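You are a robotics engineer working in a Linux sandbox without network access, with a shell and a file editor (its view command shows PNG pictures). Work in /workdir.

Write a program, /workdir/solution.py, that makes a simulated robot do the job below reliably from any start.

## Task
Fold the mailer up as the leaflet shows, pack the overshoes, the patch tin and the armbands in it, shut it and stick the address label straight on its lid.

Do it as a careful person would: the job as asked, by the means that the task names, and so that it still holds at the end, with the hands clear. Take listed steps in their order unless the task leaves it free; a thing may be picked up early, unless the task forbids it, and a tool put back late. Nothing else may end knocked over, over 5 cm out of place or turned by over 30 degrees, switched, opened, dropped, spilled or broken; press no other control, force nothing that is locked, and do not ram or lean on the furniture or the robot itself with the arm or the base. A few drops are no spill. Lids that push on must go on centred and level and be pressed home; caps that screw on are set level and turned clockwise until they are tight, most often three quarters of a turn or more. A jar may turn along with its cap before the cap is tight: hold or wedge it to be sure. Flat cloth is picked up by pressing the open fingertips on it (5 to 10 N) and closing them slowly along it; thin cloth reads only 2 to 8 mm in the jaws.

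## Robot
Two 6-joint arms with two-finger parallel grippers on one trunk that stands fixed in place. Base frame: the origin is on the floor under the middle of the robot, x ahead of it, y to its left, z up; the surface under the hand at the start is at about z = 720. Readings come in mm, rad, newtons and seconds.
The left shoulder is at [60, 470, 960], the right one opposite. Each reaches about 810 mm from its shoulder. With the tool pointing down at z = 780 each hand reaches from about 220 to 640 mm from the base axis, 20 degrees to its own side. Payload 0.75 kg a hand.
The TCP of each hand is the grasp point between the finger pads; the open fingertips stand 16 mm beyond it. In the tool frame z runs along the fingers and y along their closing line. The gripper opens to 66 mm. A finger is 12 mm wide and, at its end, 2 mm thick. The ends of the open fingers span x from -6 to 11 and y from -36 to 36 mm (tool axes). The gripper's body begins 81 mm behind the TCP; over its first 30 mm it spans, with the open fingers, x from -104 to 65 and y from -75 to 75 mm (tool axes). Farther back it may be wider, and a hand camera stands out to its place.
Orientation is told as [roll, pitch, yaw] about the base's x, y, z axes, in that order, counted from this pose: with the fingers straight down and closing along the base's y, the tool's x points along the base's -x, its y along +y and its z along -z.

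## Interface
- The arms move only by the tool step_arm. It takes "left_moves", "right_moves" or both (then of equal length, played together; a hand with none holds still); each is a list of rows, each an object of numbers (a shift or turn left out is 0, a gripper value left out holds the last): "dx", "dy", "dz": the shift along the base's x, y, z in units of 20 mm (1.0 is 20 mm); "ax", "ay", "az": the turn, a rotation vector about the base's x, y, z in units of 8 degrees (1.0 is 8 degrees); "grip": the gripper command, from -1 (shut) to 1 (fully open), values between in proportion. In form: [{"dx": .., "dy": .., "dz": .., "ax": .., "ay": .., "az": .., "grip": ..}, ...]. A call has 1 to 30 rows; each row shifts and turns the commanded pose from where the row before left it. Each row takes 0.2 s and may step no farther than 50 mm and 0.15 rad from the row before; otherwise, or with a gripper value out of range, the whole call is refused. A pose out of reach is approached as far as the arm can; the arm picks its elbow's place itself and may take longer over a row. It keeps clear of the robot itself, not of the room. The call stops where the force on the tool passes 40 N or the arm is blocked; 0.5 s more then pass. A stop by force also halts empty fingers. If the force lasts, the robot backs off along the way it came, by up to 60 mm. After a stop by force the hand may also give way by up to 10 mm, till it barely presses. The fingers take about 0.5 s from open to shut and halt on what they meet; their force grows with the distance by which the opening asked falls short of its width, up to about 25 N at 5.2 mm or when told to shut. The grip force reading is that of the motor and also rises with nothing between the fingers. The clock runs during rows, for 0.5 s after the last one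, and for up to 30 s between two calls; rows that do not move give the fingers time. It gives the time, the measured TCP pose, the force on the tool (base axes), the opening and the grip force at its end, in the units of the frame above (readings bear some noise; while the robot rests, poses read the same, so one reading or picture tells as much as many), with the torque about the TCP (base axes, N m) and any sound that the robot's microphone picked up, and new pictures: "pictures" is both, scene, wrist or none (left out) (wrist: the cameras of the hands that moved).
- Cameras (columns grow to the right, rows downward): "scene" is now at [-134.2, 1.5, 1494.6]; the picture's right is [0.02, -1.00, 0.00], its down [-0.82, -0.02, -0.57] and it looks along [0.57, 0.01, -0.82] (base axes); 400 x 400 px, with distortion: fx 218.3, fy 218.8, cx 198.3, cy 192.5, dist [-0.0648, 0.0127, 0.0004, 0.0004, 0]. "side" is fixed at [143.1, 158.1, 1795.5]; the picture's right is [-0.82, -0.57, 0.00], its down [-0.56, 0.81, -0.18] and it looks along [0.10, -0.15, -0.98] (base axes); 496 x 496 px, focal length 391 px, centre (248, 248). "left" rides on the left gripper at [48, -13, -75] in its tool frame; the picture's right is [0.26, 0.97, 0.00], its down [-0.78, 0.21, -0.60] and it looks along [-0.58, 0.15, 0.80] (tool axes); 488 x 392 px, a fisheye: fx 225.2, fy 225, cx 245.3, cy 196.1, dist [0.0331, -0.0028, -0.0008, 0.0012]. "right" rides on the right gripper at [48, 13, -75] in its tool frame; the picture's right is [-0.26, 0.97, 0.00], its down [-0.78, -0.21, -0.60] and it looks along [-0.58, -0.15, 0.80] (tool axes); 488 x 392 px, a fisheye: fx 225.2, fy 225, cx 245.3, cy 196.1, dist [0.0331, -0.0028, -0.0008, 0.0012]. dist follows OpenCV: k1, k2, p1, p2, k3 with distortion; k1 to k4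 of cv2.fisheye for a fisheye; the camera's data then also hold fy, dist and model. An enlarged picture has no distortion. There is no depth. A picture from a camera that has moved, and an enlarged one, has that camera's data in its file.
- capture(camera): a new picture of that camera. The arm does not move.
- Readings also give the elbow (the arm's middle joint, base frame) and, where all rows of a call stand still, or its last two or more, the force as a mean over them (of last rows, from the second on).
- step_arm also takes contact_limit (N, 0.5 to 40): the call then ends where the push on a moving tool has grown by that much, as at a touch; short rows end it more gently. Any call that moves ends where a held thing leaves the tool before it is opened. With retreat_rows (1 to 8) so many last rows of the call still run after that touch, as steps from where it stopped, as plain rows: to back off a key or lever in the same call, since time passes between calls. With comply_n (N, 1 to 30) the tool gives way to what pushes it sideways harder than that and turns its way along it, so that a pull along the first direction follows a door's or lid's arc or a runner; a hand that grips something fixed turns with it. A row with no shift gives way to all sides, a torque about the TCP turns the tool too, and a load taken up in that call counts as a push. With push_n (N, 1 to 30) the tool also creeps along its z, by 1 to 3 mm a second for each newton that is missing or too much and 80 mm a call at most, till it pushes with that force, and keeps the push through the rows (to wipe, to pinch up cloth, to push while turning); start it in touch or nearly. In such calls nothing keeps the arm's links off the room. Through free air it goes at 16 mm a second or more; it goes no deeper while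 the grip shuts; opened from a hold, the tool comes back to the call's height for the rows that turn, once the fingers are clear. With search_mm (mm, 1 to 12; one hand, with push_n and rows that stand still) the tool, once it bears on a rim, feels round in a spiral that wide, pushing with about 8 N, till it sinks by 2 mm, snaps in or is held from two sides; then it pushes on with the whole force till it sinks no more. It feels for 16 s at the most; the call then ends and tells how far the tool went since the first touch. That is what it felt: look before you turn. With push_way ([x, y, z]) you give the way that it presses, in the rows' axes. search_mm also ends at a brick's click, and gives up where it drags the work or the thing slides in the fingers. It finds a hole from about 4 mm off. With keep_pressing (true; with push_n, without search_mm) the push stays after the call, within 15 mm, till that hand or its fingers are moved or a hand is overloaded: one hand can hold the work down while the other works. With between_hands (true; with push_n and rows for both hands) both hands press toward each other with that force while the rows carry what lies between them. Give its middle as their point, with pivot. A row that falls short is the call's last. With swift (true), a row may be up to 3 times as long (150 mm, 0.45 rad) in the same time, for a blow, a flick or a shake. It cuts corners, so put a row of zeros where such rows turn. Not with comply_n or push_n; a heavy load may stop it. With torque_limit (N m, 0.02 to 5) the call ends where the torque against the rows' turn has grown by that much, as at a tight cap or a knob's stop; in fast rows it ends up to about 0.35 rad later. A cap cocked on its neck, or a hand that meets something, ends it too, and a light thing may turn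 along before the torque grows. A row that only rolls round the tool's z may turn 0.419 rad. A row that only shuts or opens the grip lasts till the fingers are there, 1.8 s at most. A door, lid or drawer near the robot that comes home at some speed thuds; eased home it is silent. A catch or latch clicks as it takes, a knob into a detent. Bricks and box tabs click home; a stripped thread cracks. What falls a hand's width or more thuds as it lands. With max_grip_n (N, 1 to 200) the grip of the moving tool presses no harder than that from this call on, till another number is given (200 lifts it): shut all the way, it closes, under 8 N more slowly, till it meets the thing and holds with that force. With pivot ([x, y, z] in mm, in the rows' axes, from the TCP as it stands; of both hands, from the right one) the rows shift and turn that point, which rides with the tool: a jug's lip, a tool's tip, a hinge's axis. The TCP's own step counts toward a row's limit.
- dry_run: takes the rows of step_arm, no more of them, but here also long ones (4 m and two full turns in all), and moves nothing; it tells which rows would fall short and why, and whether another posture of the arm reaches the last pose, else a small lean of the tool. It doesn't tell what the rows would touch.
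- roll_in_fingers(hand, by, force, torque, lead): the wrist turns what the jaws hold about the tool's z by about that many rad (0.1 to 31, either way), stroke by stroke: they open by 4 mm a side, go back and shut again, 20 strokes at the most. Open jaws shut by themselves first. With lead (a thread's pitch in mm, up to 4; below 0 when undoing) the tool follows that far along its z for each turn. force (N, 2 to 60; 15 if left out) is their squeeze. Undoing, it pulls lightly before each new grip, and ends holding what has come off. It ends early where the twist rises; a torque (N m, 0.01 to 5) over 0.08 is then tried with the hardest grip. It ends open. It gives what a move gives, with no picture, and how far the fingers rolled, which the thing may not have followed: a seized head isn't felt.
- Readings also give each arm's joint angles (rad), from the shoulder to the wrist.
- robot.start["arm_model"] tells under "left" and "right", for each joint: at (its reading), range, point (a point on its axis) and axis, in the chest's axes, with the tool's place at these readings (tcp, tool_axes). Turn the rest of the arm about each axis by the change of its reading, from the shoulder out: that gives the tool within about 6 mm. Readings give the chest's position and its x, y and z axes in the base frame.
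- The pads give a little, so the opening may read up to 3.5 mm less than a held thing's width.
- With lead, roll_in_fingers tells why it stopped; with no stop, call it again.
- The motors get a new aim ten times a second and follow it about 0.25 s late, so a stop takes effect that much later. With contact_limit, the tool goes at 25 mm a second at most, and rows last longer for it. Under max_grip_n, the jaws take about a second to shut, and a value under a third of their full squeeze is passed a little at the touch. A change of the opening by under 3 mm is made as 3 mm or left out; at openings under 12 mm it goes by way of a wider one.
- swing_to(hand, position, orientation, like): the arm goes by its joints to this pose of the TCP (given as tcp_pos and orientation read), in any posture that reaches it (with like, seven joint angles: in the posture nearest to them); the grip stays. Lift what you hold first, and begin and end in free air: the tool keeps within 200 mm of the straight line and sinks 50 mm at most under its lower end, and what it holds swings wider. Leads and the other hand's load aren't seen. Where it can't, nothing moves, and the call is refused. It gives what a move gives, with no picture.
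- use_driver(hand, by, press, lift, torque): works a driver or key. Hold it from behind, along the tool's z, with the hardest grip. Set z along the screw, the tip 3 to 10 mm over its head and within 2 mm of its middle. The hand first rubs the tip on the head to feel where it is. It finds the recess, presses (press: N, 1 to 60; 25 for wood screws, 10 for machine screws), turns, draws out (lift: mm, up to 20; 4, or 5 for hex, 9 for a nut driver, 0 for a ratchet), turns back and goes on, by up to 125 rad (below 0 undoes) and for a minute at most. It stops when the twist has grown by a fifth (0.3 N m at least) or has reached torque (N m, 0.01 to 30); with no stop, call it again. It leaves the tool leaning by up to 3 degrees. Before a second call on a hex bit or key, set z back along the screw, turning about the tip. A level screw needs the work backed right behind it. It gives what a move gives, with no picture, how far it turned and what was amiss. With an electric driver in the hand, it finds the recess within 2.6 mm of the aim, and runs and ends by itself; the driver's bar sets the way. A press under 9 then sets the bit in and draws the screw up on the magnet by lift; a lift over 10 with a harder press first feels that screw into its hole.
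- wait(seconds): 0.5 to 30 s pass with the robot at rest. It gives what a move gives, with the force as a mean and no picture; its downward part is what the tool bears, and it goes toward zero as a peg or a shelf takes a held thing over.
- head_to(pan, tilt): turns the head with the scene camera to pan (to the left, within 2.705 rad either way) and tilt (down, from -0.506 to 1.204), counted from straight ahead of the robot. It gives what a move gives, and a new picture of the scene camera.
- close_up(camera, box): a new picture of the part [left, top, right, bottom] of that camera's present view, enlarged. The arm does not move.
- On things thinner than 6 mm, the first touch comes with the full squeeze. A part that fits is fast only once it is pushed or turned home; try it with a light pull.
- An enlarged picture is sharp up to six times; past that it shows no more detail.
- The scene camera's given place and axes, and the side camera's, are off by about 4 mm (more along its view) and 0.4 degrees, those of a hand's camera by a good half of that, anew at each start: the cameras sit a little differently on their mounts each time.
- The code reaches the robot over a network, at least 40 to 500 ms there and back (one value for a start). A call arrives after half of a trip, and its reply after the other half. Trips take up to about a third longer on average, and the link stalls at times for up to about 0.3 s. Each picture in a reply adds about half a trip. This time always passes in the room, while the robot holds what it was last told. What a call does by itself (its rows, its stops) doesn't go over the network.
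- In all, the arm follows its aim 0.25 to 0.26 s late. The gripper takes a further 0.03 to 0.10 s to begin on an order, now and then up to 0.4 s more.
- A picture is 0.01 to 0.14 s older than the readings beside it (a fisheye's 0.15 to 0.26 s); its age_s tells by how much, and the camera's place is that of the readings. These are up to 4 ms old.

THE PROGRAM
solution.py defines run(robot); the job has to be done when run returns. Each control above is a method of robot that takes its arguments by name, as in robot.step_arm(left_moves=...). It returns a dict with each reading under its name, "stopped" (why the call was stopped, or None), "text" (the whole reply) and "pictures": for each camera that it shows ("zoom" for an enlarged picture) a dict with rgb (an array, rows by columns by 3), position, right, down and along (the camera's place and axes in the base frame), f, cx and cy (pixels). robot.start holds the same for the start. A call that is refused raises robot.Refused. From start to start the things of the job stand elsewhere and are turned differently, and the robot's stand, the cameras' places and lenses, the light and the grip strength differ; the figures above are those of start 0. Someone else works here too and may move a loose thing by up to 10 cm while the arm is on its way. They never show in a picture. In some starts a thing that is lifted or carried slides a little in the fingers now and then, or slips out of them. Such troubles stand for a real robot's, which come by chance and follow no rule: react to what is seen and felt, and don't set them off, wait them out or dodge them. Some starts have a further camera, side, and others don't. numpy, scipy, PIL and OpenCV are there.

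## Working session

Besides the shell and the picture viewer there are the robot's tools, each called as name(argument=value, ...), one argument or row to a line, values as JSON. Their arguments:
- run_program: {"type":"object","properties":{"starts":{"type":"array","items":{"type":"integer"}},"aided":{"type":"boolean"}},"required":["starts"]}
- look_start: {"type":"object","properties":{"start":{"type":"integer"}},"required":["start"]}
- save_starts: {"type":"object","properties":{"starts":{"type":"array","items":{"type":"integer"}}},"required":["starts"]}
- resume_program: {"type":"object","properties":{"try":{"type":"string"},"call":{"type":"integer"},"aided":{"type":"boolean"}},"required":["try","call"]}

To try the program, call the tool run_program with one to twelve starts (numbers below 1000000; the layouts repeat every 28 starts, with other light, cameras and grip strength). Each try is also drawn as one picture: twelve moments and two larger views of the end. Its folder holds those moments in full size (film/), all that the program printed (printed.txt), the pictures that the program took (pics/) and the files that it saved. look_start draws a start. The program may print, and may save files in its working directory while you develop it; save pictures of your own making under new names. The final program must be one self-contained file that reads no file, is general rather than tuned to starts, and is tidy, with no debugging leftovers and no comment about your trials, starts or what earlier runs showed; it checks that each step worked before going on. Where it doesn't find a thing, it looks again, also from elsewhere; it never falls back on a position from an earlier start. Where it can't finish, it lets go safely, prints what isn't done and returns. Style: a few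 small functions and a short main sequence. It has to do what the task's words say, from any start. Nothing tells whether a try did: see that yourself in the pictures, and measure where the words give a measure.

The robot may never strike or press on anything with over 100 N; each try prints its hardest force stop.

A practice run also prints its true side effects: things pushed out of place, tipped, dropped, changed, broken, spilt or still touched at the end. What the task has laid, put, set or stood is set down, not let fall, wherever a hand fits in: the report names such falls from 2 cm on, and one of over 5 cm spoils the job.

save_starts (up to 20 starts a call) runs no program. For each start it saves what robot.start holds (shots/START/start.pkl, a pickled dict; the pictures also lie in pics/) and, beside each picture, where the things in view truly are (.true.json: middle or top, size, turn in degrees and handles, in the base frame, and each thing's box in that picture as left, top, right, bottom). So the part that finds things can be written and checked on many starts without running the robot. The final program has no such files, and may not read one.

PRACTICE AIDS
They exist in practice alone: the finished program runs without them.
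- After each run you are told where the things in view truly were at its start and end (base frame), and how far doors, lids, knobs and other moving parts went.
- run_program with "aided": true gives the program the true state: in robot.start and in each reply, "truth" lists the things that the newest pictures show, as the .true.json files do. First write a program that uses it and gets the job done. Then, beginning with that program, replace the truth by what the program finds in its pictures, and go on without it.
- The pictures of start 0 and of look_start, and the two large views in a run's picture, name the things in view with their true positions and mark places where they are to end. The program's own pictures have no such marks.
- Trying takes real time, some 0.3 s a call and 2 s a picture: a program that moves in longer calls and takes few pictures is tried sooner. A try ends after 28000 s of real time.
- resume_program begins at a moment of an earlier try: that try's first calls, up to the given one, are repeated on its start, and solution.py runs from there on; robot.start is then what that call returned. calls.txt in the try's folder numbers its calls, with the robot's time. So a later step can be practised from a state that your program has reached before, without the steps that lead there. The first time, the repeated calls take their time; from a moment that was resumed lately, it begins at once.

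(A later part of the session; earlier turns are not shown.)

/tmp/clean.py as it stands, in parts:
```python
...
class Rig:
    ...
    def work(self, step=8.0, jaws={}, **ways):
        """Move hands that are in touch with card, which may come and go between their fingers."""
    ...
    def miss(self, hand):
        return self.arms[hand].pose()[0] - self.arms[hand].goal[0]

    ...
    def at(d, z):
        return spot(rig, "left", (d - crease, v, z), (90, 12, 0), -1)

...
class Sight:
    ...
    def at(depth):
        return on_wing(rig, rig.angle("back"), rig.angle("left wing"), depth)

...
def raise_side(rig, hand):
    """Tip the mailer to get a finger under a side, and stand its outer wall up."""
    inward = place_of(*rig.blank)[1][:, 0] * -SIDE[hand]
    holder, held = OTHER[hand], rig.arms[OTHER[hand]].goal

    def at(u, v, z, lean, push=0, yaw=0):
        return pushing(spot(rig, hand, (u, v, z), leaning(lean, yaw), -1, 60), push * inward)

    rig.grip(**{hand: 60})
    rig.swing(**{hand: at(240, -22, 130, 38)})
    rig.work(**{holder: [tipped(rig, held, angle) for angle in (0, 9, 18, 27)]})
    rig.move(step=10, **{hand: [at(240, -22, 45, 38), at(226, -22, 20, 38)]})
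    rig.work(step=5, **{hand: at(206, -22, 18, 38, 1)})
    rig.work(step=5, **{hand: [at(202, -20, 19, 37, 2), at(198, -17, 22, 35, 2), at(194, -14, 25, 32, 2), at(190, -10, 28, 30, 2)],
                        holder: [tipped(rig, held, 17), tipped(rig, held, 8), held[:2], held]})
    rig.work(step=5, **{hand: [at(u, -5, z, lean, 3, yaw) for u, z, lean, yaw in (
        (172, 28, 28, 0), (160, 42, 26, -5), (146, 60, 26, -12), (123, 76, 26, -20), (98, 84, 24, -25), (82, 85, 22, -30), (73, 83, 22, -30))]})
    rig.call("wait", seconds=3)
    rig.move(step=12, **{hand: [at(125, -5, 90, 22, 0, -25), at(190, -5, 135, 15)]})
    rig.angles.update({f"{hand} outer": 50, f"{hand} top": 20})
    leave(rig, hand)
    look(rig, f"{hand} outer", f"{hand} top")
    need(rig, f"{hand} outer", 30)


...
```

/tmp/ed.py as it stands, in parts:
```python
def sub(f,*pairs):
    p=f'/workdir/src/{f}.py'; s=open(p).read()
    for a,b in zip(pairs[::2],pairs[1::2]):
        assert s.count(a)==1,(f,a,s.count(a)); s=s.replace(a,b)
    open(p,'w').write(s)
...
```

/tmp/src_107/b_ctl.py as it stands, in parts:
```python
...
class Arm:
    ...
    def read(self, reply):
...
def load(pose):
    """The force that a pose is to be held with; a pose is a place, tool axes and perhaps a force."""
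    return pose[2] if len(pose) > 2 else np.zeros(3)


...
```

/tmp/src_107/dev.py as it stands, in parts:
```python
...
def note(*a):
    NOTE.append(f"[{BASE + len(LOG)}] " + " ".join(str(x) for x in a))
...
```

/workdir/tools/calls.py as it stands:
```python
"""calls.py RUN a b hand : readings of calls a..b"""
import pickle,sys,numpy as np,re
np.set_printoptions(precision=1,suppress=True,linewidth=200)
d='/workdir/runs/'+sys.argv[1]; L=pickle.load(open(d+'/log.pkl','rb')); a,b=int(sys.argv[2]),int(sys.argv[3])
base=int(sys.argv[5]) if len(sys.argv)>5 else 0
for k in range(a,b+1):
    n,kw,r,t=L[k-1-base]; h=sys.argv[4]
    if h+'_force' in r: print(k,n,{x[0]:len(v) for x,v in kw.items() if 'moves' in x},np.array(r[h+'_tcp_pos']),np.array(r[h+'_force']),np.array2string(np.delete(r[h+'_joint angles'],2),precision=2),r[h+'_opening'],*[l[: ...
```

```bash
cd /workdir && python3 tools/calls.py 108_start1007 166 182 right | cut -c1-170; python3 tools/calls.py 108_start1007 171 178 left | cut -c1-170
cat > /tmp/forces.py <<'E'
import pickle,glob,re,numpy as np,sys,collections
# highest force readings at the end of calls, per step
top=collections.defaultdict(list)
for d in sorted(sum([glob.glob(f'/workdir/runs/{r}_start*') for r in sys.argv[1:]],[])):
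    L=pickle.load(open(d+'/log.pkl','rb'))
    notes=[(int(m.group(1)),m.group(2)) for m in re.finditer(r'\[(\d+)\] (?:SEE (?!approach)|CHECKPOINT )(\w+)',open(d+'/notes.txt').read())]
    best={}
    for k,(n,kw,r,t) in enumerate(L):
        for h in ('left','right'):
            if h+'_force' in r:
                nxt=next((x for c,x in notes if c>=k+1),''); f=np.linalg.norm(r[h+'_force'])
                best[(nxt,h)]=max(best.get((nxt,h),(0,)),(round(f),d.split('start')[1],k+1))
    for k,v in best.items(): top[k].append(v)
for k,v in sorted(top.items(),key=lambda kv:-max(kv[1])[0])[:14]: print(k,'median',np.median([x[0] for x in v]),sorted(v)[::-1][:5])
E
python3 /tmp/forces.py 103 107 108
```

```text
166 step_arm {'r': 2} [291.8  62.8 774. ] [ 5.3 11.  -7.8] [1.12 0.79 1.4  0.22 0.54 1.06] 0.0
167 step_arm {'r': 25} [332.7  20.4 850.6] [ 9.4 15.5 -5.3] [ 1.02  0.55  1.58  0.24  0.49 -2.11] 0.0
169 step_arm {'r': 6} [335.2  32.8 749. ] [-5.9 -9.8  6.2] [ 1.03  0.79  1.55  0.41  0.28 -2.3 ] 0.0
170 step_arm {'r': 4} [335.7  31.5 737.5] [ 4.5  8.7 14.8] [ 1.03  0.82  1.55  0.43  0.25 -2.33] 0.0
172 step_arm {'l': 3} [335.7  31.5 737.5] [ 4.3  8.3 16.6] [ 1.03  0.82  1.55  0.44  0.25 -2.33] 0.0
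173 step_arm {'l': 2} [335.7  31.4 737.5] [ 3.4  8.2 14.8] [ 1.03  0.82  1.55  0.44  0.25 -2.33] 0.0
174 step_arm {'l': 16} [340.1  30.2 740.5] [ 1.6 -0.6 17.5] [ 1.02  0.81  1.55  0.43  0.25 -2.32] 0.0
175 wait {} [340.6  30.1 740.6] [ 2.1  0.9 15.2] [ 1.02  0.81  1.55  0.43  0.25 -2.32] 0.0
176 step_arm {'l': 6} [335.8  31.5 738.3] [-0.7  2.9 14. ] [ 1.03  0.81  1.55  0.43  0.25 -2.32] 0.0
177 step_arm {'l': 8} [337.   32.6 740.6] [ 4.1  5.4 -0.7] [ 1.03  0.81  1.55  0.44  0.25 -2.34] 0.0 stopped in row 2 (right hand): the force on the tool passed its limit
178 step_arm {'l': 1} [337.   32.5 740.4] [4.9 7.6 0.3] [ 1.03  0.81  1.55  0.44  0.25 -2.34] 0.0
179 step_arm {'l': 2} [336.9  32.3 740.2] [2.9 5.4 0.2] [ 1.03  0.81  1.55  0.44  0.25 -2.34] 0.0
180 step_arm {'l': 12} [336.4  31.7 739.6] [-2.7 -5.2  2.2] [ 1.03  0.81  1.55  0.44  0.25 -2.34] 0.0
181 swing_to {} [336.5  31.7 739.6] [-2.5 -4.2  0.8] [ 1.03  0.81  1.55  0.44  0.25 -2.34] 0.0
182 step_arm {'l': 12} [336.6  31.8 739.6] [-1.8 -2.9  2.3] [ 1.03  0.81  1.55  0.44  0.25 -2.34] 0.0
172 step_arm {'l': 3} [299.8 181.8 743.1] [-3.7  5.8  7.1] [ 0.61  0.53  2.25  1.5   0.53 -0.84] 14.0
173 step_arm {'l': 2} [299.9 181.1 743.2] [-6.9  4.9  6.6] [ 0.61  0.53  2.25  1.49  0.53 -0.83] 1.8
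174 step_arm {'l': 16} [334.1 172.1 774.7] [-16.8   3.8  -0.7] [0.57 0.61 1.82 0.67 0.97 0.54] 5.5
175 wait {} [335.9 172.1 774.9] [-13.4   2.   -0.1] [0.57 0.61 1.82 0.67 0.97 0.54] 5.5
176 step_arm {'l': 6} [314.4 178.2 764.4] [ 12.4 -11.6 -13.3] [ 0.57  0.51  2.11  1.06  0.66 -0.09] 2.0
177 step_arm {'l': 8} [311.9 180.2 763.2] [-2.2  2.6  0.7] [ 0.57  0.51  2.12  1.06  0.66 -0.1 ] 4.5 stopped in row 2 (right hand): the force on the tool passed its limit
178 step_arm {'l': 1} [312.4 179.5 763.3] [-3.3  1.   0.7] [ 0.57  0.51  2.12  1.06  0.66 -0.11] 25.5
('pry', 'left') median 23.5 [(39, '1003', 147), (33, '150', 79), (31, '185', 134), (30, '132', 86), (29, '143', 86)]
('raise_side', 'right') median 29.0 [(39, '137', 309), (38, '149', 298), (38, '147', 302), (36, '136', 299), (35, '1005', 299)]
('pry', 'right') median 29.0 [(36, '142', 144), (33, '133', 77), (32, '156', 141), (32, '1008', 151), (32, '1007', 97)]
('s12', 'left') median 30.0 [(36, '140', 500), (35, '142', 488), (34, '150', 500), (32, '149', 480), (32, '148', 515)]
('lay_straight', 'right') median 24.0 [(32, '144', 58), (29, '156', 62), (29, '140', 72), (29, '1008', 62), (28, '148', 60)]
('raise_side', 'left') median 21.5 [(32, '143', 243), (31, '1008', 249), (30, '156', 239), (29, '150', 245), (29, '132', 241)]
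('roll_side', 'left') median 21.5 [(32, '143', 272), (29, '140', 277), (29, '1007', 356), (28, '136', 318), (28, '132', 266)]
('s8', 'left') median 26.5 [(32, '156', 385), (32, '140', 399), (31, '150', 389), (31, '1008', 401), (30, '148', 413)]
('attempt', 'left') median 14.0 [(32, '157', 494), (22, '1007', 176), (19, '156', 402), (14, '150', 405), (13, '146', 347)]
('lay_straight', 'left') median 22.0 [(31, '1006', 62), (29, '151', 62), (29, '137', 63), (28, '138', 62), (28, '1005', 63)]
('roll_side', 'right') median 27.0 [(31, '1002', 325), (30, '150', 329), (30, '138', 257), (29, '156', 327), (29, '142', 269)]
('s7', 'left') median 26.0 [(31, '1010', 362), (30, '156', 356), (30, '150', 358), (30, '148', 380), (30, '1008', 372)]
('raise_back_wall', 'left') median 22.0 [(30, '1006', 66), (25, '143', 68), (25, '1000', 96), (24, '156', 67), (24, '142', 105)]
('raise_front_wall', 'left') median 23.0 [(30, '146', 162), (29, '147', 162), (29, '140', 177), (29, '1000', 162), (28, '143', 173)]
```

```bash
cd /workdir && for a in "103_start137 303 312" "107_start149 294 301" "107_start147 298 305" "107_start142 296 306"; do echo $a; python3 tools/calls.py $a right | cut -c1-130; done; grep -A8 -E "^\[29[0-9]\] SEE carry" runs/107_start149/notes.txt | cut -c1-150 | head -14;  python3 tools/calls.py 108_start1003 143 150 left | cut -c1-130; grep -E "^\[14[3-9]\]" runs/108_start1003/notes.txt | cut -c1-150
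```

```text
103_start137 303 312
303 step_arm {'r': 4} [354.3 -93.  883.2] [10.   8.8 -5. ] [0.76 0.28 2.   0.98 0.44 0.05] 59.9
304 step_arm {'l': 11} [353.9 -93.8 883.3] [ 9.   7.2 -5.1] [0.76 0.28 2.   0.98 0.44 0.05] 59.9
305 step_arm {'r': 12} [360.6 -76.6 775.4] [-5.3 -8.   7.3] [ 0.79  0.58  1.97  1.66  0.33 -0.65] 59.9
306 step_arm {'r': 5} [360.6 -57.1 771.8] [-7.2 -9.6  6.8] [ 0.82  0.62  1.91  1.64  0.32 -0.61] 60.1
307 step_arm {'r': 15, 'l': 15} [366.7 -38.8 776.2] [ -8.2 -11.4   4.7] [0.87 0.64 1.74 0.73 0.34 0.34] 60.1
308 step_arm {'r': 30} [391.6  66.8 823.6] [-15.  -32.    2.5] [0.98 0.91 0.96 0.14 0.92 1.53] 61.6
309 step_arm {'r': 1} [393.8  69.5 823. ] [-16.8 -34.4   5.7] [0.98 0.93 0.92 0.13 0.93 1.53] 62.3
310 wait {} [394.   69.9 823. ] [ -9.6 -24.3   5.8] [0.98 0.93 0.92 0.13 0.93 1.53] 62.3
311 step_arm {'r': 12} [369.7 -33.2 872.1] [10.4 15.  -4.8] [0.93 0.55 1.43 0.09 0.89 1.  ] 59.9
312 step_arm {'r': 1} [369.6 -33.6 872. ] [ 9.5 15.  -4. ] [0.93 0.55 1.43 0.09 0.89 0.99] 59.9
107_start149 294 301
294 step_arm {'r': 12} [360.1 -82.9 782.3] [-7.5 -9.2  6.6] [ 0.8   0.55  2.04  1.96  0.31 -0.9 ] 59.4
295 step_arm {'r': 5} [361.  -64.6 778.4] [ -8.  -10.6   6.3] [ 0.83  0.58  1.98  1.93  0.28 -0.83] 59.7
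296 step_arm {'r': 15, 'l': 15} [366.8 -45.9 782.9] [-10.3 -12.9   6. ] [0.87 0.61 1.8  0.77 0.28 0.37] 59.7
297 step_arm {'r': 30} [391.1  58.8 832.2] [-17.3 -31.1   2.7] [0.97 0.85 1.05 0.17 0.85 1.56] 60.9
298 step_arm {'r': 1} [392.5  61.8 831.5] [-18.3 -33.2   4.4] [0.97 0.87 1.02 0.16 0.88 1.56] 61.5
299 wait {} [392.7  62.5 831.4] [-14.  -28.3   5.7] [0.97 0.87 1.02 0.16 0.88 1.56] 61.5
300 step_arm {'r': 12} [366.9 -40.4 879. ] [11.8 15.9 -3. ] [0.92 0.51 1.49 0.12 0.86 1.03] 59.4
301 step_arm {'r': 1} [365.8 -41.6 877.6] [12.1 16.8 -2.5] [0.92 0.51 1.49 0.12 0.86 1.03] 59.4
107_start147 298 305
298 step_arm {'r': 14} [ 322.5 -104.1  774.8] [-4.1 -8.5  6.7] [ 0.89  0.49  2.21  2.61  0.28 -1.42] 60.0
299 step_arm {'r': 5} [328.  -84.6 772.3] [ -5.9 -10.6   6. ] [ 0.91  0.53  2.14  2.61  0.26 -1.41] 60.0
300 step_arm {'r': 20, 'l': 20} [334.2 -73.3 771.5] [-7.6 -9.9  5.5] [0.92 0.55 1.94 0.53 0.2  0.7 ] 60.4
301 step_arm {'r': 30} [374.3  22.5 819.2] [-16.1 -29.1   4.8] [0.99 0.75 1.28 0.04 0.77 1.74] 61.9
302 step_arm {'r': 1} [375.8  24.8 818.4] [-17.3 -32.6   8.6] [0.99 0.76 1.26 0.03 0.79 1.74] 63.1
303 wait {} [376.1  26.  818.1] [-14.5 -29.1   8.1] [0.99 0.77 1.25 0.03 0.79 1.73] 63.1
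304 step_arm {'r': 12} [334.3 -68.4 871.5] [ 9.  11.7 -4. ] [ 0.97  0.41  1.66 -0.01  0.82  1.24] 60.0
305 step_arm {'r': 1} [333.8 -69.4 871. ] [ 8.2 13.3 -3. ] [ 0.97  0.41  1.66 -0.01  0.83  1.24] 60.0
107_start142 296 306
296 step_arm {'r': 20} [361.4 -48.7 768.5] [-10.2 -14.5   3.8] [ 0.89  0.77  1.4   0.21  0.9  -2.28] 0.0
297 wait {} [361.3 -47.5 768.6] [-6.2 -9.2  3.7] [ 0.89  0.77  1.39  0.21  0.9  -2.28] 0.0
298 step_arm {'r': 18} [ 361.6 -129.9  856.3] [-3.  -1.4 -8.7] [ 0.77  0.44  1.67  0.21  0.98 -2.39] 0.0
301 step_arm {'r': 2} [ 362.  -129.7  858.8] [-3.1 -2.2 -8.2] [ 0.77  0.44  1.66  0.21  0.99 -2.39] 60.0
302 step_arm {'r': 30} [ 372.3 -200.1  890.4] [13.8  5.8 -4.7] [ 0.45  0.16  2.16  1.05  0.68 -0.51] 60.0
303 step_arm {'r': 2} [ 374.1 -207.6  892.2] [13.5  6.6 -5.1] [ 0.43  0.14  2.2   1.11  0.65 -0.39] 60.0
304 step_arm {'l': 11} [ 374.5 -209.3  892.3] [ 9.6  6.3 -5.6] [ 0.42  0.14  2.2   1.11  0.65 -0.39] 60.0
305 step_arm {'r': 12} [ 380.2 -195.5  777.8] [-8.5 -6.2  6.1] [ 0.46  0.49  2.2   1.67  0.54 -1.  ] 60.0
306 step_arm {'r': 5} [ 379.4 -177.2  774.3] [-9.1 -8.1  6.9] [ 0.52  0.51  2.16  1.68  0.51 -0.96] 60.2
143 step_arm {'r': 6} [307.  182.4 817.4] [0.6 0.  4. ] [0.78 0.3  2.07 0.24 0.66 0.6 ] 60.4
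144 step_arm {'r': 4} [307.  182.4 817.2] [-0.6  1.3  3.3] [0.78 0.3  2.07 0.24 0.66 0.6 ] 60.4
146 step_arm {'l': 5} [308.2 178.3 748.7] [-6.9  5.1  5.7] [0.79 0.49 2.08 0.34 0.46 0.49] 60.4
147 step_arm {'l': 8} [307.5 177.8 741.5] [-11.4  27.1  25.6] [0.79 0.52 2.07 0.33 0.47 0.52] 62.9
148 step_arm {'l': 4, 'r': 4} [308.5 168.9 742.4] [ 3.8 11.6 -5. ] [0.81 0.52 2.06 0.34 0.45 0.5 ] 62.6
149 step_arm {'l': 9, 'r': 9} [307.8 167.7 753.6] [ 1.2 13.  -9. ] [0.81 0.49 2.05 0.32 0.48 0.53] 62.2
150 step_arm {'l': 8, 'r': 8} [307.4 154.  779.4] [-1.2  7.3 -5.3] [0.84 0.44 2.02 0.27 0.56 0.61] 61.0
[145] SEE lift_front_wall [381.  56. -91.] moved [-1. -0.  0.] err  doubt 27 back:87/
[148] push [136.9 -78.6   0.8] 2.2 1
[149] 15 [135.6 -79.4  12.1] 1.8
```

```bash
cd /workdir && for d in runs/10[378]_start*; do echo "${d#*start} $(grep -E '\] stood|SEE raise_side' $d/notes.txt | sed -E 's/\[[0-9]+\] //; s/SEE raise_side//; s/moved.*doubt [0-9]+//; s/back.*//; s/(left|right) //g; s/ +/ /g; s/stood//' | tr '\n' '|')"; done | cut -c1-190
```

```text
131  [74.9 -9.2 79.5] [-10.6 13. 3.5] 60.8| [389. 42. -92.] outer:49/ top:15/ | [73.6 -4.7 82.5] [-11.3 -21.5 0.9] 60.5| [388. 142. -89.] outer:48/ top:25/ |
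132  [77.7 -6.1 78.6] [-10.9 19.7 3.8] 61.2| [389. -76. -93.] outer:50/ top:19/ | [76.8 -6. 80.9] [ -7.2 -14.1 3.7] 60.2| [390. 0. -88.] outer:48/ top:23/ |
133  [72.7 -3.9 81.9] [-7.9 13.4 3.2] 60.1| [390. -34. -94.] outer:50/ top:21/ | [78.5 -9.4 77.3] [ -9.4 -16.7 3. ] 61.4| [392. 3. -88.] outer:48/ top:21/ |
134  [73.9 -4. 81.7] [-8.1 10.7 4.2] 60.2| [388. 59. -88.] outer:48/ top:24/ | [73.7 -6.5 81.7] [ -8.8 -15.5 3.4] 60.2| [388. 69. -91.] outer:48/ top:25/ |
135  [74.9 -6.6 80.3] [-10.2 11.6 4.5] 60.9| [389. 53. -92.] outer:48/ top:13/ | [73.5 -4.3 81.2] [ -9.1 -19.4 2.2] 60.9| [389. 140. -98.] outer:48/ top:24/ |
136  [75.2 -5.3 79.9] [-9.3 14.1 3.7] 60.5| [391. 12. -93.] outer:48/ top:17/ | [77.6 -7.3 77.3] [-12.3 -25.3 4.1] 62.1| [389. 127. -88.] outer:48/ top:23/ |
137  [73.3 -4.5 82.2] [-7.7 10.8 4.6] 60.1| [389. 66. -98.] outer:48/ top:24/ | [81.2 -6.6 76. ] [ -9.6 -24.3 5.8] 62.3| [389. 143. -91.] outer:48/ top:23/ |
138  [76.5 -0.4 79.9] [-6.8 12.4 2.9] 60.4| [385. -1. -91.] outer:49/ top:24/ | [74.3 -6.2 80.4] [ -7.1 -14.7 2.3] 61.0| [390. 69. -89.] outer:48/ top:25/ |
139  [73.3 -5.7 80.3] [-4. 8.3 5.5] 60.0| [390. 71. -97.] outer:48/ top:22/ | [83.1 -2.9 75.8] [-10.7 -23. 8.3] 61.4| [ 386. 86. -101.] outer:48/ top:18/ |
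156  [80.3 -5.2 76.6] [-12.3 21.2 5.2] 63.0| [387. -39. -92.] outer:49/ top:23/ | [81.2 -5.9 76.2] [ -8.5 -21.2 6.6] 63.0| [391. 65. -87.] outer:49/ top:21/ |
157  [73.4 -6.9 78.2] [-9.5 16.5 5.2] 61.6| [390. 65. -93.] outer:50/ top:20/ | [76.7 -8.3 77.9] [-11.2 -20.8 5.1] 61.9| [ 387. 111. -100.] outer:48/ top:22/ |
173  [75.6 -4.7 81.8] [-8. 12.2 3.3] 60.4| [392. 90. -93.] outer:47/ top:18/ | [80.4 -5. 77.3] [ -9.6 -23.3 4.7] 61.9| [377. 114. -99.] outer:48/ top:22/ |
140  [75.8 -9.5 78.2] [-6.6 12.9 3.4] 61.2| [389. -53. -93.] outer:50/ top:20/ | [79.9 -3. 77.3] [-11.6 -23. 6. ] 62.5| [390. 67. -87.] outer:48/ top:22/ |
141  [74.5 -2.1 80.1] [-8.3 12.3 4. ] 60.2| [390. 68. -90.] outer:48/ top:19/ | [75. -2.5 81.2] [ -8.7 -16. 3. ] 60.5| [377. 86. -89.] outer:48/ top:23/ |
142  [73.2 -4.3 80.9] [-8.5 13.9 3.2] 60.2| [389. -1. -91.] outer:50/ top:20/ | [79.8 -5.7 77.8] [ -9.2 -20.1 5.3] 61.6| [392. 25. -88.] outer:49/ top:21/ |
143  [81.3 -4.7 76.1] [-8.7 19.9 6.5] 62.1| [386. -98. -92.] outer:48/ top:19/ | [78.1 -3.9 77.5] [ -9. -18.4 4.9] 61.4| [390. 21. -87.] outer:48/ top:22/ |
144  [74.5 -7.3 80.7] [-9.3 13.5 3. ] 60.6| [392. 28. -93.] outer:49/ top:15/ | [75.5 -5.2 81.8] [-12.3 -23.4 2.6] 60.4| [386. 144. -88.] outer:48/ top:21/ |
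146  [72.3 -4.6 80.1] [-3.5 7.6 5.2] 60.3| [394. 65. -96.] outer:48/ top:20/ | [75.6 -3.1 80.1] [ -8.3 -19.4 3.9] 60.5| [ 371. 140. -101.] outer:48/ top:24/ |
147  [75.5 -6.8 79.9] [-10. 13.2 4.6] 60.8| [391. 76. -93.] outer:48/ top:15/ | [84.2 -6.2 74.6] [-14.5 -29.1 8.1] 63.1| [ 380. 104. -101.] outer:49/ top:25/ |
148  [74.7 -6.6 82.1] [-9. 13.6 2.2] 60.0| [385. 1. -91.] outer:48/ top:20/ | [73.2 -5.3 82.1] [-10.8 -20.2 2.2] 60.8| [388. 115. -89.] outer:48/ top:22/ |
149  [76.1 -7.6 78.1] [-9.1 14.5 3.2] 60.3| [380. 20. -91.] outer:50/ top:17/ | [78.1 -7.3 78.4] [-14. -28.3 5.7] 61.5| [385. 139. -96.] outer:49/ top:22/ |
150  [79.9 -4. 77.9] [-10.3 19. 5.7] 61.5| [386. -42. -92.] outer:49/ top:19/ | [71.1 -5.8 82.1] [ -7.8 -15.4 3.9] 60.1| [388. 66. -88.] outer:49/ top:24/ |
151  [75. -4.5 79.6] [-7. 13.1 2.9] 60.2| [388. 9. -95.] outer:50/ top:20/ | [ 70.8 -10.9 81.4] [ -7.6 -12.1 3.4] 60.2| [388. 7. -98.] outer:49/ top:27/ |
185  [74.5 -3.3 80.9] [-7.7 10.8 4. ] 60.0| [388. 66. -91.] outer:48/ top:21/ | [77.9 -9. 77.5] [-10.3 -20.5 3.1] 60.8| [ 388. 105. -101.] outer:48/ top:22/ |
1000  [77.7 -2.3 81. ] [-9.1 18.2 2.2] 60.3| [390. -71. -92.] outer:48/ top:22/ | [74.3 -5.3 82.8] [ -8.6 -14.4 2. ] 60.3| [388. -1. -89.] outer:47/ top:24/ |
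1001  [77. -6.7 77.5] [-10.1 19. 4. ] 61.2| [389. -31. -93.] outer:50/ top:20/ | [74.5 -6.3 80. ] [ -8.5 -12.2 2.3] 60.3| [388. -0. -88.] outer:48/ top:24/ |
1002  [76.4 -7.9 77.8] [-8.7 14.5 4.6] 61.6| [391. 54. -93.] outer:51/ top:18/ | [81.1 -6.4 76.7] [-11.2 -23.7 5. ] 62.7| [390. 71. -90.] outer:49/ top:21/ |
1003  [75. -8.3 79.4] [-8.7 12.1 4.1] 60.7| [390. 48. -92.] outer:49/ top:16/ | [72.6 -7.6 80.2] [ -9.8 -20.8 2.3] 60.5| [389. 141. -98.] outer:49/ top:26/ |
1004  [73.7 -8.9 78.4] [-5.9 13.1 3.6] 60.7| [389. 15. -92.] outer:48/ top:26/ | [79.1 -6.3 76.4] [-11.5 -24.5 5.6] 62.0| [388. 127. -89.] outer:48/ top:20/ |
1005  [74.5 -6.7 81.1] [-7.7 10.2 5. ] 60.7| [391. 64. -99.] outer:50/ top:20/ | [74.9 -7.5 79.7] [-10.4 -18.4 3.2] 60.1| [387. 142. -92.] outer:48/ top:24/ |
1006  [78. -2.3 79.5] [-7.8 13. 3.4] 60.5| [388. -1. -91.] outer:48/ top:21/ | [79.2 -7.8 77.1] [-11.1 -20.2 4.5] 62.0| [390. 69. -88.] outer:48/ top:21/ |
1007  [74.7 -4.9 81.7] [-7.4 11. 3.8] 60.2| [393. 69. -99.] outer:49/ top:14/ | [76.3 -2.3 81.1] [ -8.2 -16.6 3.1] 60.5| [ 387. 86. -101.] outer:48/ top:22/ |
1008  [82.3 -4.9 76.3] [-11.8 23.1 6. ] 62.2| [388. -50. -93.] outer:48/ top:19/ | [72.7 -6.4 81.8] [-10.1 -14.9 2.5] 60.2| [388. 67. -88.] outer:48/ top:24/ |
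1009  [75.4 -6. 81.2] [-9.1 12.1 2.7] 60.8| [389. 70. -93.] outer:49/ top:17/ | [72. -5.7 81.8] [ -9.1 -16.1 3. ] 60.1| [386. 86. -92.] outer:49/ top:23/ |
1010  [78.8 -6.1 77.9] [-11.4 19.3 4.3] 61.4| [391. -2. -93.] outer:50/ top:19/ | [72.6 -6.6 81.3] [ -8.8 -14.4 2.9] 60.3| [389. 27. -89.] outer:48/ top:25/ |
1011  [79.5 -6.1 76.4] [-5.8 16.8 6. ] 61.4| [388. -98. -93.] outer:50/ top:15/ | [74.4 -6.1 81.4] [ -8.5 -13.1 3.6] 60.4| [390. 17. -88.] outer:48/ top:22/ |
```

```bash
cd /workdir && python3 - <<'E'
exec(open('/workdir/tools/ed.py').read())
sub('g_sides',"(98, 84, 24, -25), (82, 85, 22, -30), (73, 83, 22, -30))]})\n",
"(98, 84, 24, -25), (82, 85, 22, -30))]})\n    lag = max(0, -rig.miss(hand) @ inward - 2)\n    note('lag', lag, rig.arms[hand].force)\n    rig.work(step=5, **{hand: at(73 + lag, -5, 83, 22, 3, -30)})\n")
E
sh tools/mk.sh; python3 tools/final.py /tmp/clean.py; cat src/c_vis.py
```

```text
undefined: set()
unused: []
  unused local in dark_to_light {'far'}
  unused local in light_to_dark {'deep'}
2064 lines; longest 145
# ---------------------------------------------------------------- cameras and edges

AXES = ("right", "down", "along")


def project(pic, points):
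    """Pixel positions of points."""
    d = np.asarray(points, float) - pic["position"]
    x, y, z = (d @ pic[k] for k in AXES)
    k = pic.get("dist")
    if pic.get("model") == "fisheye":
        r = np.hypot(x, y) + 1e-9
        t = np.arctan2(r, z)
        s = t * (1 + t**2 * (k[0] + t**2 * (k[1] + t**2 * (k[2] + t**2 * k[3])))) / r
    else:
        z = np.maximum(z, 1e-3)
        r2 = np.minimum((x * x + y * y) / (z * z), 3.0)
        s = (1.0 if k is None else 1 + r2 * (k[0] + r2 * k[1])) / z
    return np.stack([pic["cx"] + pic["f"] * s * x, pic["cy"] + pic.get("fy", pic["f"]) * s * y], -1)


def nudged(pic, by):
    """The same picture with its camera shifted (mm) and turned (degrees)."""
    R = turn(np.radians(by[3:6]))
    return {**pic, "position": pic["position"] + by[:3], **{k: R @ pic[k] for k in AXES}}


def carried(pic, pose):
    """A picture whose camera is given in the frame 'pose', with the camera in the outer frame."""
    return {**pic, "position": pose[0] + pose[1] @ pic["position"], **{k: pose[1] @ pic[k] for k in AXES}}


def inverse(pose):
    return -pose[1].T @ pose[0], pose[1].T


def sample(image, at):
    """Image values at pixel positions; NaN outside."""
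    if image.ndim == 3:
        return np.stack([sample(image[..., k], at) for k in range(image.shape[2])], -1)
    return map_coordinates(image, [at[..., 1], at[..., 0]], order=1, cval=np.nan)


def smooth(pic):
    if "smooth" not in pic:
        pic["smooth"] = cv2.GaussianBlur(np.float32(pic["rgb"] * pic.get("gains", 1)), (0, 0), 0.7)
    return pic["smooth"]


def tealness(rgb):
    """About 0.25 on the card, near 0 on grey and black things, about -0.35 on wood."""
    return (rgb[..., 1] - rgb[..., 0]) / (rgb[..., 1] + rgb[..., 0] + 12)


CARD = vec(0.55, 1, 0.91)       # the card's red, green and blue in white light


def colour_gains(pics):
    """Factors for red, green and blue that take a camera's colour cast out, from its pictures of the card."""
    rgb = np.vstack([smooth(pic).reshape(-1, 3) for pic in pics])
    own = rgb[tealness(rgb) > 0.15]
    card = np.median(own, axis=0) if len(own) > 100 else CARD
    return CARD * card[1] / card


def seek_edges(pic, points, along, outward, reach, score):
    """Search across model edges for the best step in the picture: its place, the direction searched, and success."""
    at = project(pic, points)
    t = project(pic, points + along) - at
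    n = unit(np.c_[t[:, 1], -t[:, 0]])
    n *= np.where(((project(pic, points + outward) - at) * n).sum(1) < 0, -1, 1)[:, None]
    s = np.arange(-reach - 3, reach + 3.1, 0.5)
    strip = sample(smooth(pic), at[:, None] + s[:, None] * n[:, None])
    s = s[6:-6]
    step = np.nan_to_num(score(strip[:, :-12], strip[:, 4:-8], strip[:, 8:-4], strip[:, 12:]))
    step *= 1 - 0.4 * np.abs(s) / reach
    best = step.max(1)
    weight = np.maximum(step - 0.6 * best[:, None], 0) * (np.abs(s - s[step.argmax(1), None]) < 2)
    return at + ((weight @ s) / (weight.sum(1) + 1e-9))[:, None] * n, n, best > 1


def card_to_wood(deep, inner, outer, far):
    return (tealness(inner) - tealness(outer)) / 0.1 * (tealness(deep) > 0.08) * (tealness(far) < -0.12)


def dark_to_light(deep, inner, outer, far):
    return np.linalg.norm(outer - inner, axis=-1) / 10 * (deep.max(-1) < 100) * (outer.max(-1) > inner.max(-1))


def fit_edges(views, guess, spread, reaches, score):
    """Fit parameters to edges. views(x) lists (picture, points, along, outward); spread is the guess's uncertainty.

    Gives the parameters, the square root of their information, and the count of edge points that agree."""
    x = guess = np.array(guess, float)
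    for reach in reaches:
        found = [seek_edges(*view, reach, score) for view in views(x)]

        def misfit(x):
            off = [((project(view[0], view[1][ok]) - at[ok]) * n[ok]).sum(1) for view, (at, n, ok) in zip(views(x), found)]
            return np.concatenate(off)

        for _ in range(3):
            off = misfit(x)
            slope = np.stack([(misfit(x + 0.01 * e) - off) / 0.01 for e in np.eye(len(x))], 1)
            weight = 1 / np.sqrt(1 + (off / max(0.5, reach / 5)) ** 2)
            A = np.vstack([slope * weight[:, None], np.diag(1 / np.asarray(spread, float))])
            x = x - np.linalg.lstsq(A, np.r_[off * weight, (x - guess) / spread], rcond=None)[0]
    return x, np.linalg.qr(slope * weight[:, None], mode="r"), int((np.abs(misfit(x)) < 1).sum())


def grid(middle, half, cell, z):
    """Points of a level oblong, indexed [x, y]."""
    x, y = np.meshgrid(*[np.arange(-h, h + 0.1, cell) for h in half], indexing="ij")
    return np.stack([x + middle[0], y + middle[1], np.full_like(x, z)], -1)


def colours(pic, points):
    return sample(smooth(pic), project(pic, points))


def oblong(length, width):
    return vec((1, 1), (1, -1), (-1, -1), (-1, 1)) * [length / 2, width / 2]


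def disc(radius):
    return cv2.getStructuringElement(cv2.MORPH_ELLIPSE, (2 * round(radius) + 1,) * 2)


def search(points, votes, outline, yaws, ring):
    """The place on a grid where an outline has most votes inside and fewest in a ring round it, and how well it fits."""
    cell = np.linalg.norm(points[1, 0] - points[0, 0])
    half = int((np.linalg.norm(outline, axis=1).max() + ring) / cell) + 1
    votes = np.pad(cv2.GaussianBlur(np.float32(votes), (0, 0), 0.3 * ring / cell), half)
    best = (-np.inf,)
    for yaw in yaws:
        shape = np.zeros((2 * half + 1,) * 2, np.uint8)
        corners = outline @ rot_z(np.radians(yaw))[:2, :2].T / cell + half
        cv2.fillPoly(shape, [np.int32(np.round(16 * corners[:, ::-1]))], 1, shift=4)
        pattern = np.float32(2.0 * shape - cv2.dilate(shape, disc(ring / cell)))
        match = cv2.matchTemplate(votes, pattern, cv2.TM_CCORR) / np.abs(pattern).sum()
        i, j = np.unravel_index(match.argmax(), match.shape)
        best = max(best, (match[i, j], *points[i, j, :2], yaw))
    return vec(*best[1:]), best[0]


def scene_zoom(rig, point, half):
    """An enlarged picture of the head's camera around a point, with its calibrated pose."""
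    whole = rig.scene
    u, v = project(whole, point)
    size = whole["rgb"].shape[0]
    w = np.clip(whole["f"] * half / ((point - whole["position"]) @ whole["along"]), size / 12, size / 2)
    u, v = np.clip([u, v], w, size - w)
    box = [int(round(k)) for k in (u - w, v - w, u + w, v + w)]
    pic = rig.call("close_up", camera="scene", box=box)["pictures"]["zoom"]
    return nudged({**pic, "gains": rig.gains.get("scene", 1)}, rig.scene_error)


def hand_picture(rig, hand):
    """A picture of a hand's camera, with the camera given from the fingertips in tool axes."""
    reply = rig.call("wait", seconds=0.5)
    pic = {**rig.call("capture", camera=hand)["pictures"][hand], "gains": rig.gains.get(hand, 1)}
    R = Rotation.from_euler("xyz", reply[hand + "_orientation"]).as_matrix() @ DOWN
    return carried(pic, inverse((reply[hand + "_tcp_pos"] + R @ TIP, R)))


def hand_look(rig, hand):
    """A picture of a hand's camera, with its calibrated pose and with the fingers blotted out."""
    arm = rig.arms[hand]
    pic = nudged(hand_picture(rig, hand), arm.mount)
    blot_fingers(pic, arm.gap)
    return carried(pic, arm.pose())


def blot_fingers(pic, gap):
    for s in (1, -1):
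        corners = [(x, s * (gap / 2 + y), -d) for d in range(-2, 63, 8) for x in (-6.5 - 0.36 * d, 6.5 + 0.2 * d) for y in (-1.5, 4 + 0.42 * d)]
        cv2.fillConvexPoly(smooth(pic), cv2.convexHull(np.int32(project(pic, corners))), (np.nan,) * 3)


# ---------------------------------------------------------------- the flat blank, and calibration on it

SHEET = 722.0   # height at which the flat card's edges show
HALF_CUT = [(0, -106), (5.2, -107.1), (9.1, -111.1), (11.2, -116.7), (90, -116.7), (92, -114.5), (114.7, -113),
            (139.3, -98.6), (139.3, -61.1), (135.5, -57), (156.7, -55.4), (156.8, -51.2), (223.4, -48), (223.5, -39),
            (226.4, -36.5), (226.4, -20), (223.5, -17), (223.5, 17), (226.4, 20), (226.4, 36.5), (223.5, 39),
            (223.4, 48), (156.8, 51.2), (156.7, 55.4), (135.5, 57), (139.3, 61.1), (139.3, 98.8), (114.8, 113),
            (91.7, 114.7), (90.5, 120.6), (99.4, 124.3), (108, 130), (118.2, 139.8), (127.6, 151.5), (135.6, 164),
            (135.5, 195.5), (82.8, 214.7), (82.6, 221.6), (77.2, 222), (77.1, 256.7), (75.6, 263.9), (71.7, 270.1),
            (64, 276), (55.8, 277.8)]
CUT = np.array(HALF_CUT + [(-u, v) for u, v in HALF_CUT[:0:-1]], float)
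SLOTS = [np.array([(84.1, 17.1), (84.1, 39.5), (88.8, 39.5), (88.8, 17.1)]) * [a, b] for a in (1, -1) for b in (1, -1)]


def place_of(x, y, yaw, z=TABLE):
    """Frame of the mailer: u to its right, v toward the lid, w up from the table; yaw in degrees."""
    return vec(x, y, z), rot_z(np.radians(yaw))


def rim(polygon, step=4.0, hole=False):
    """Points along a flat polygon's sides, with the sides' directions and outward normals."""
    after = np.roll(polygon, -1, 0)
    sense = np.sign((polygon[:, 0] * after[:, 1] - after[:, 0] * polygon[:, 1]).sum()) * (-1 if hole else 1)
    rows = []
    for a, b in zip(polygon, after):
        n, t = int(np.linalg.norm(b - a) / step), unit(b - a)
        rows += [[(*(a + (k + 0.5) / n * (b - a)), 0), (*t, 0), (t[1] * sense, -t[0] * sense, 0)] for k in range(n)]
    return np.array(rows).transpose(1, 0, 2)


def put(edges, pose):
    return edges[0] @ pose[1].T + pose[0], edges[1] @ pose[1].T, edges[2] @ pose[1].T


BLANK_EDGES = np.concatenate([rim(CUT)] + [rim(slot, hole=True) for slot in SLOTS], 1)


def finger_edges(gap):
    """The three straight outlines of each finger that its camera sees, from the fingertips."""
    lines = [((4.87, 2.5, 0), (8.2, 16.8, -40), (1, 1, 0)), ((4.87, 0, 0), (-9.7, 0, 0), (0, -1, 1)),
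             ((-4.84, 0, 0), (-17.9, 4.9, -50), (-1, -1, 0))]
    rows = [np.array([vec(*a) + t * vec(*d) + [0, gap / 2, 0], unit(vec(*d)), unit(vec(*n))]) * [1, s, 1]
            for s in (1, -1) for a, d, n in lines for t in np.linspace(0.15, 0.9, 7)]
    return np.array(rows).transpose(1, 0, 2)


def search_blank(pic):
    """Rough place of the flat blank in a picture, and how well it fits."""
    points = grid((400, 0), (450, 650), 5, SHEET)
    teal = tealness(colours(pic, points))
    return search(points, (teal > 0.08) * 1.0 - (teal < -0.12), CUT, range(-180, 180, 3), 15)


def fit_blank(pic, guess):
    return fit_edges(lambda x: [(pic, *put(BLANK_EDGES, place_of(*x, SHEET)))], guess, [20, 20, 8], (10, 5, 3), card_to_wood)[0]


def camera_on_blank(pics, blank, spread, reaches):
    """Pose of a camera in the blank's frame, from its pictures of the blank, and that pose's weight."""
    pics = [carried(pic, inverse(place_of(*blank, SHEET))) for pic in pics]
    x, weight, count = fit_edges(lambda x: [(nudged(pic, x), *BLANK_EDGES) for pic in pics], np.zeros(6), spread,
                                 reaches, card_to_wood)
    return (nudged(pics[0], x), weight) if count > 70 else None


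def camera_misfit(pic, blank, seen):
    pic = carried(pic, inverse(place_of(*blank, SHEET)))
    axes, seen_axes = (np.stack([p[k] for k in AXES], 1) for p in (pic, seen[0]))
    off = np.r_[pic["position"] - seen[0]["position"], np.degrees(turn_of(axes @ seen_axes.T))]
    noise = np.diag([0.3, 0.3, 0.3, 0.1, 0.1, 0.1]) ** 2 + np.linalg.inv(seen[1].T @ seen[1] + 1e-6 * np.eye(6))
    return np.linalg.solve(np.linalg.cholesky(noise), off)


def solve_errors(rig, blank, scene_pics, shots):
    """One fit of the blank's place and of the errors of both arms and all cameras. shots: (hand, q, gap, picture)."""
    scene = camera_on_blank(scene_pics, blank, [8, 8, 8, 0.8, 0.8, 0.8], (6, 3, 3))
    seen, mounts = [], {}
    for hand, arm in rig.arms.items():
        own = [(q, gap, pic) for h, q, gap, pic in shots if h == hand]
        mounts[hand] = fit_edges(lambda x: [(nudged(pic, x), *finger_edges(gap)) for _, gap, pic in own], np.zeros(6),
                                 [4, 4, 4, 0.3, 0.3, 0.3], (14, 6, 3), dark_to_light)[:2]
        for q, _, pic in own:
            fit = camera_on_blank([carried(nudged(pic, mounts[hand][0]), arm.pose(q))], blank, [15, 15, 15, 5, 5, 5],
                                  (40, 25, 12, 6, 3, 3))
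            if fit:
                seen.append((hand, q, pic, fit))
    if scene is None or any(sum(s[0] == hand for s in seen) < 4 for hand in SIDE):
        return None
    spread = np.r_[[30, 30, 10], [4, 4, 4, 0.4, 0.4, 0.4], ([1.5, 1, 1, 4, 3, 3] + [4] * 3 + [0.5] * 3 + [3] * 3 + [0.3] * 3) * 2]
    start = np.r_[blank, np.zeros(42)]

    def misfit(x):
        out = [(x - start) / spread, camera_misfit(nudged(scene_pics[0], x[3:9]), x[:3], scene)]
        for k, (hand, arm) in enumerate(rig.arms.items()):
            arm.set_errors(x[9 + 18 * k:27 + 18 * k])
            out.append(mounts[hand][1] @ (arm.mount - mounts[hand][0]) / 2)
        for hand, q, pic, fit in seen:
            arm = rig.arms[hand]
            out.append(camera_misfit(carried(nudged(pic, arm.mount), arm.pose(q)), x[:3], fit))
        return np.concatenate(out)

    x = least_squares(misfit, start, x_scale=spread, max_nfev=8).x
    x = least_squares(misfit, x, x_scale=spread, loss="soft_l1", f_scale=2, max_nfev=8).x
    left_over = np.sqrt(np.mean(misfit(x)[len(x):] ** 2))
    rig.scene_error = x[3:9]
    note("calibration", len(seen), round(left_over, 2), x[:9], "\n", x[9:27], "\n", x[27:])
    return x[:3] if left_over < 3 else None


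REST = {"left": (vec(255, 540, 960), tool()), "right": (vec(255, -540, 960), tool())}
# fingertips from the blank's middle (x, y to the hand's own side, z), and the tool's azimuth, lean and yaw
SURVEY = [((70, 170, 170), (0, 0, 0)), ((40, 130, 130), (110, 35, 60)), ((30, 90, 110), (70, 22, 110)),
          ((60, 150, 120), (120, 45, 140)), ((110, 130, 150), (10, 30, 40)), ((90, 100, 120), (60, 20, -30)),
          ((40, 170, 200), (60, 0, 70))]


def calibrate(rig, pan):
    """The blank's place, with the arms' and cameras' errors taken from pictures of it; None if they do not agree."""
    def blank_now():
        return fit_blank(scene_zoom(rig, at + R @ vec(0, 80, 0), 290), rough)

    for arm in rig.arms.values():
        arm.set_errors(np.zeros(18))
    rig.swing(**REST)
    rig.scene = rig.call("head_to", pan=pan, tilt=1.0)["pictures"]["scene"]
    rig.scene_error, rig.gains = np.zeros(6), {}
    rough, match = search_blank(scene_zoom(rig, vec(380, 0, TABLE), 480))
    note("search", rough, match)
    if match < 0.3:
        return None
    at, R = place_of(*rough)
    rig.gains["scene"] = colour_gains([scene_zoom(rig, at + R @ vec(0, 80, 0), 200)])
    blank = blank_now()
    tiles = [scene_zoom(rig, at + R @ vec(u, v, 0), 150) for u, v in ((-120, 10), (120, 10), (0, 190))]
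    shots = []
    for hand, s in SIDE.items():
        for (x, y, z), (toward, lean, yaw) in SURVEY:
            goal = vec(320 + x, 0.5 * blank[1] - s * y, TABLE + z), tool(s * toward, lean, s * yaw)
            if rig.arms[hand].solve(*goal) is not None:
                rig.swing(**{hand: goal})
                pic = hand_picture(rig, hand)
                shots.append((hand, rig.arms[hand].q, rig.arms[hand].gap, pic))
        rig.swing(**{hand: REST[hand]})
        rig.gains[hand] = colour_gains([shot[3] for shot in shots if shot[0] == hand])
    moved = np.abs(blank_now() - blank).max(); note('moved in survey', moved)
    if moved > 1.5:
        return None
    blank = solve_errors(rig, blank, tiles, shots)
    for arm in rig.arms.values():
        arm.goal = arm.pose()
    return blank
```

```bash
cd /workdir && python3 tools/final.py && grep -nE "note\(|rep\(|pickle|open\(|truth|WRIST|traceback|debug|start [0-9]" solution.py; python3 -c "
import importlib.util as u; s=u.spec_from_file_location('s','solution.py'); m=u.module_from_spec(s); s.loader.exec_module(m); print(m.run)"; python3 -m pyflakes solution.py 2>&1 | head; head -14 solution.py; tail -16 solution.py; md5sum solution.py
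```

```text
undefined: set()
unused: []
  unused local in dark_to_light {'far'}
  unused local in light_to_dark {'deep'}
2064 lines; longest 145
<function run at 0x7f516fef8ae0>
python3.13: No module named pyflakes
"""Fold a roll-end mailer, pack three things in it, shut it and label its lid.

The flat blank serves to calibrate both arms and the cameras. From then on the head's camera follows the mailer's place
and the angles of its creases; one hand holds the card while the other folds it. Lengths are in mm, forces in newtons.
"""
import cv2
import numpy as np
from scipy.ndimage import binary_fill_holes, map_coordinates
from scipy.optimize import least_squares
from scipy.spatial.transform import Rotation

# ---------------------------------------------------------------- kinematics

SIDE = {"right": 1, "left": -1}
    except Trouble as why:
        print(f"Could not withdraw: {why}.")


def run(robot):
    rig, left = Rig(robot), list(STEPS)
    try:
        survey(rig)
        while left:
            attempt(rig, *left[0])
            left.pop(0)
        withdraw(rig)
        print("The mailer is folded, packed, shut and labelled.")
    except Exception as why:
        give_up(rig)
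        print(f"Stopped: {why}. Not done: " + "; ".join(words for words, _, _ in left) + ".")
2aaea90c7e6ef2a1cb7413aa735e0f42  solution.py
```

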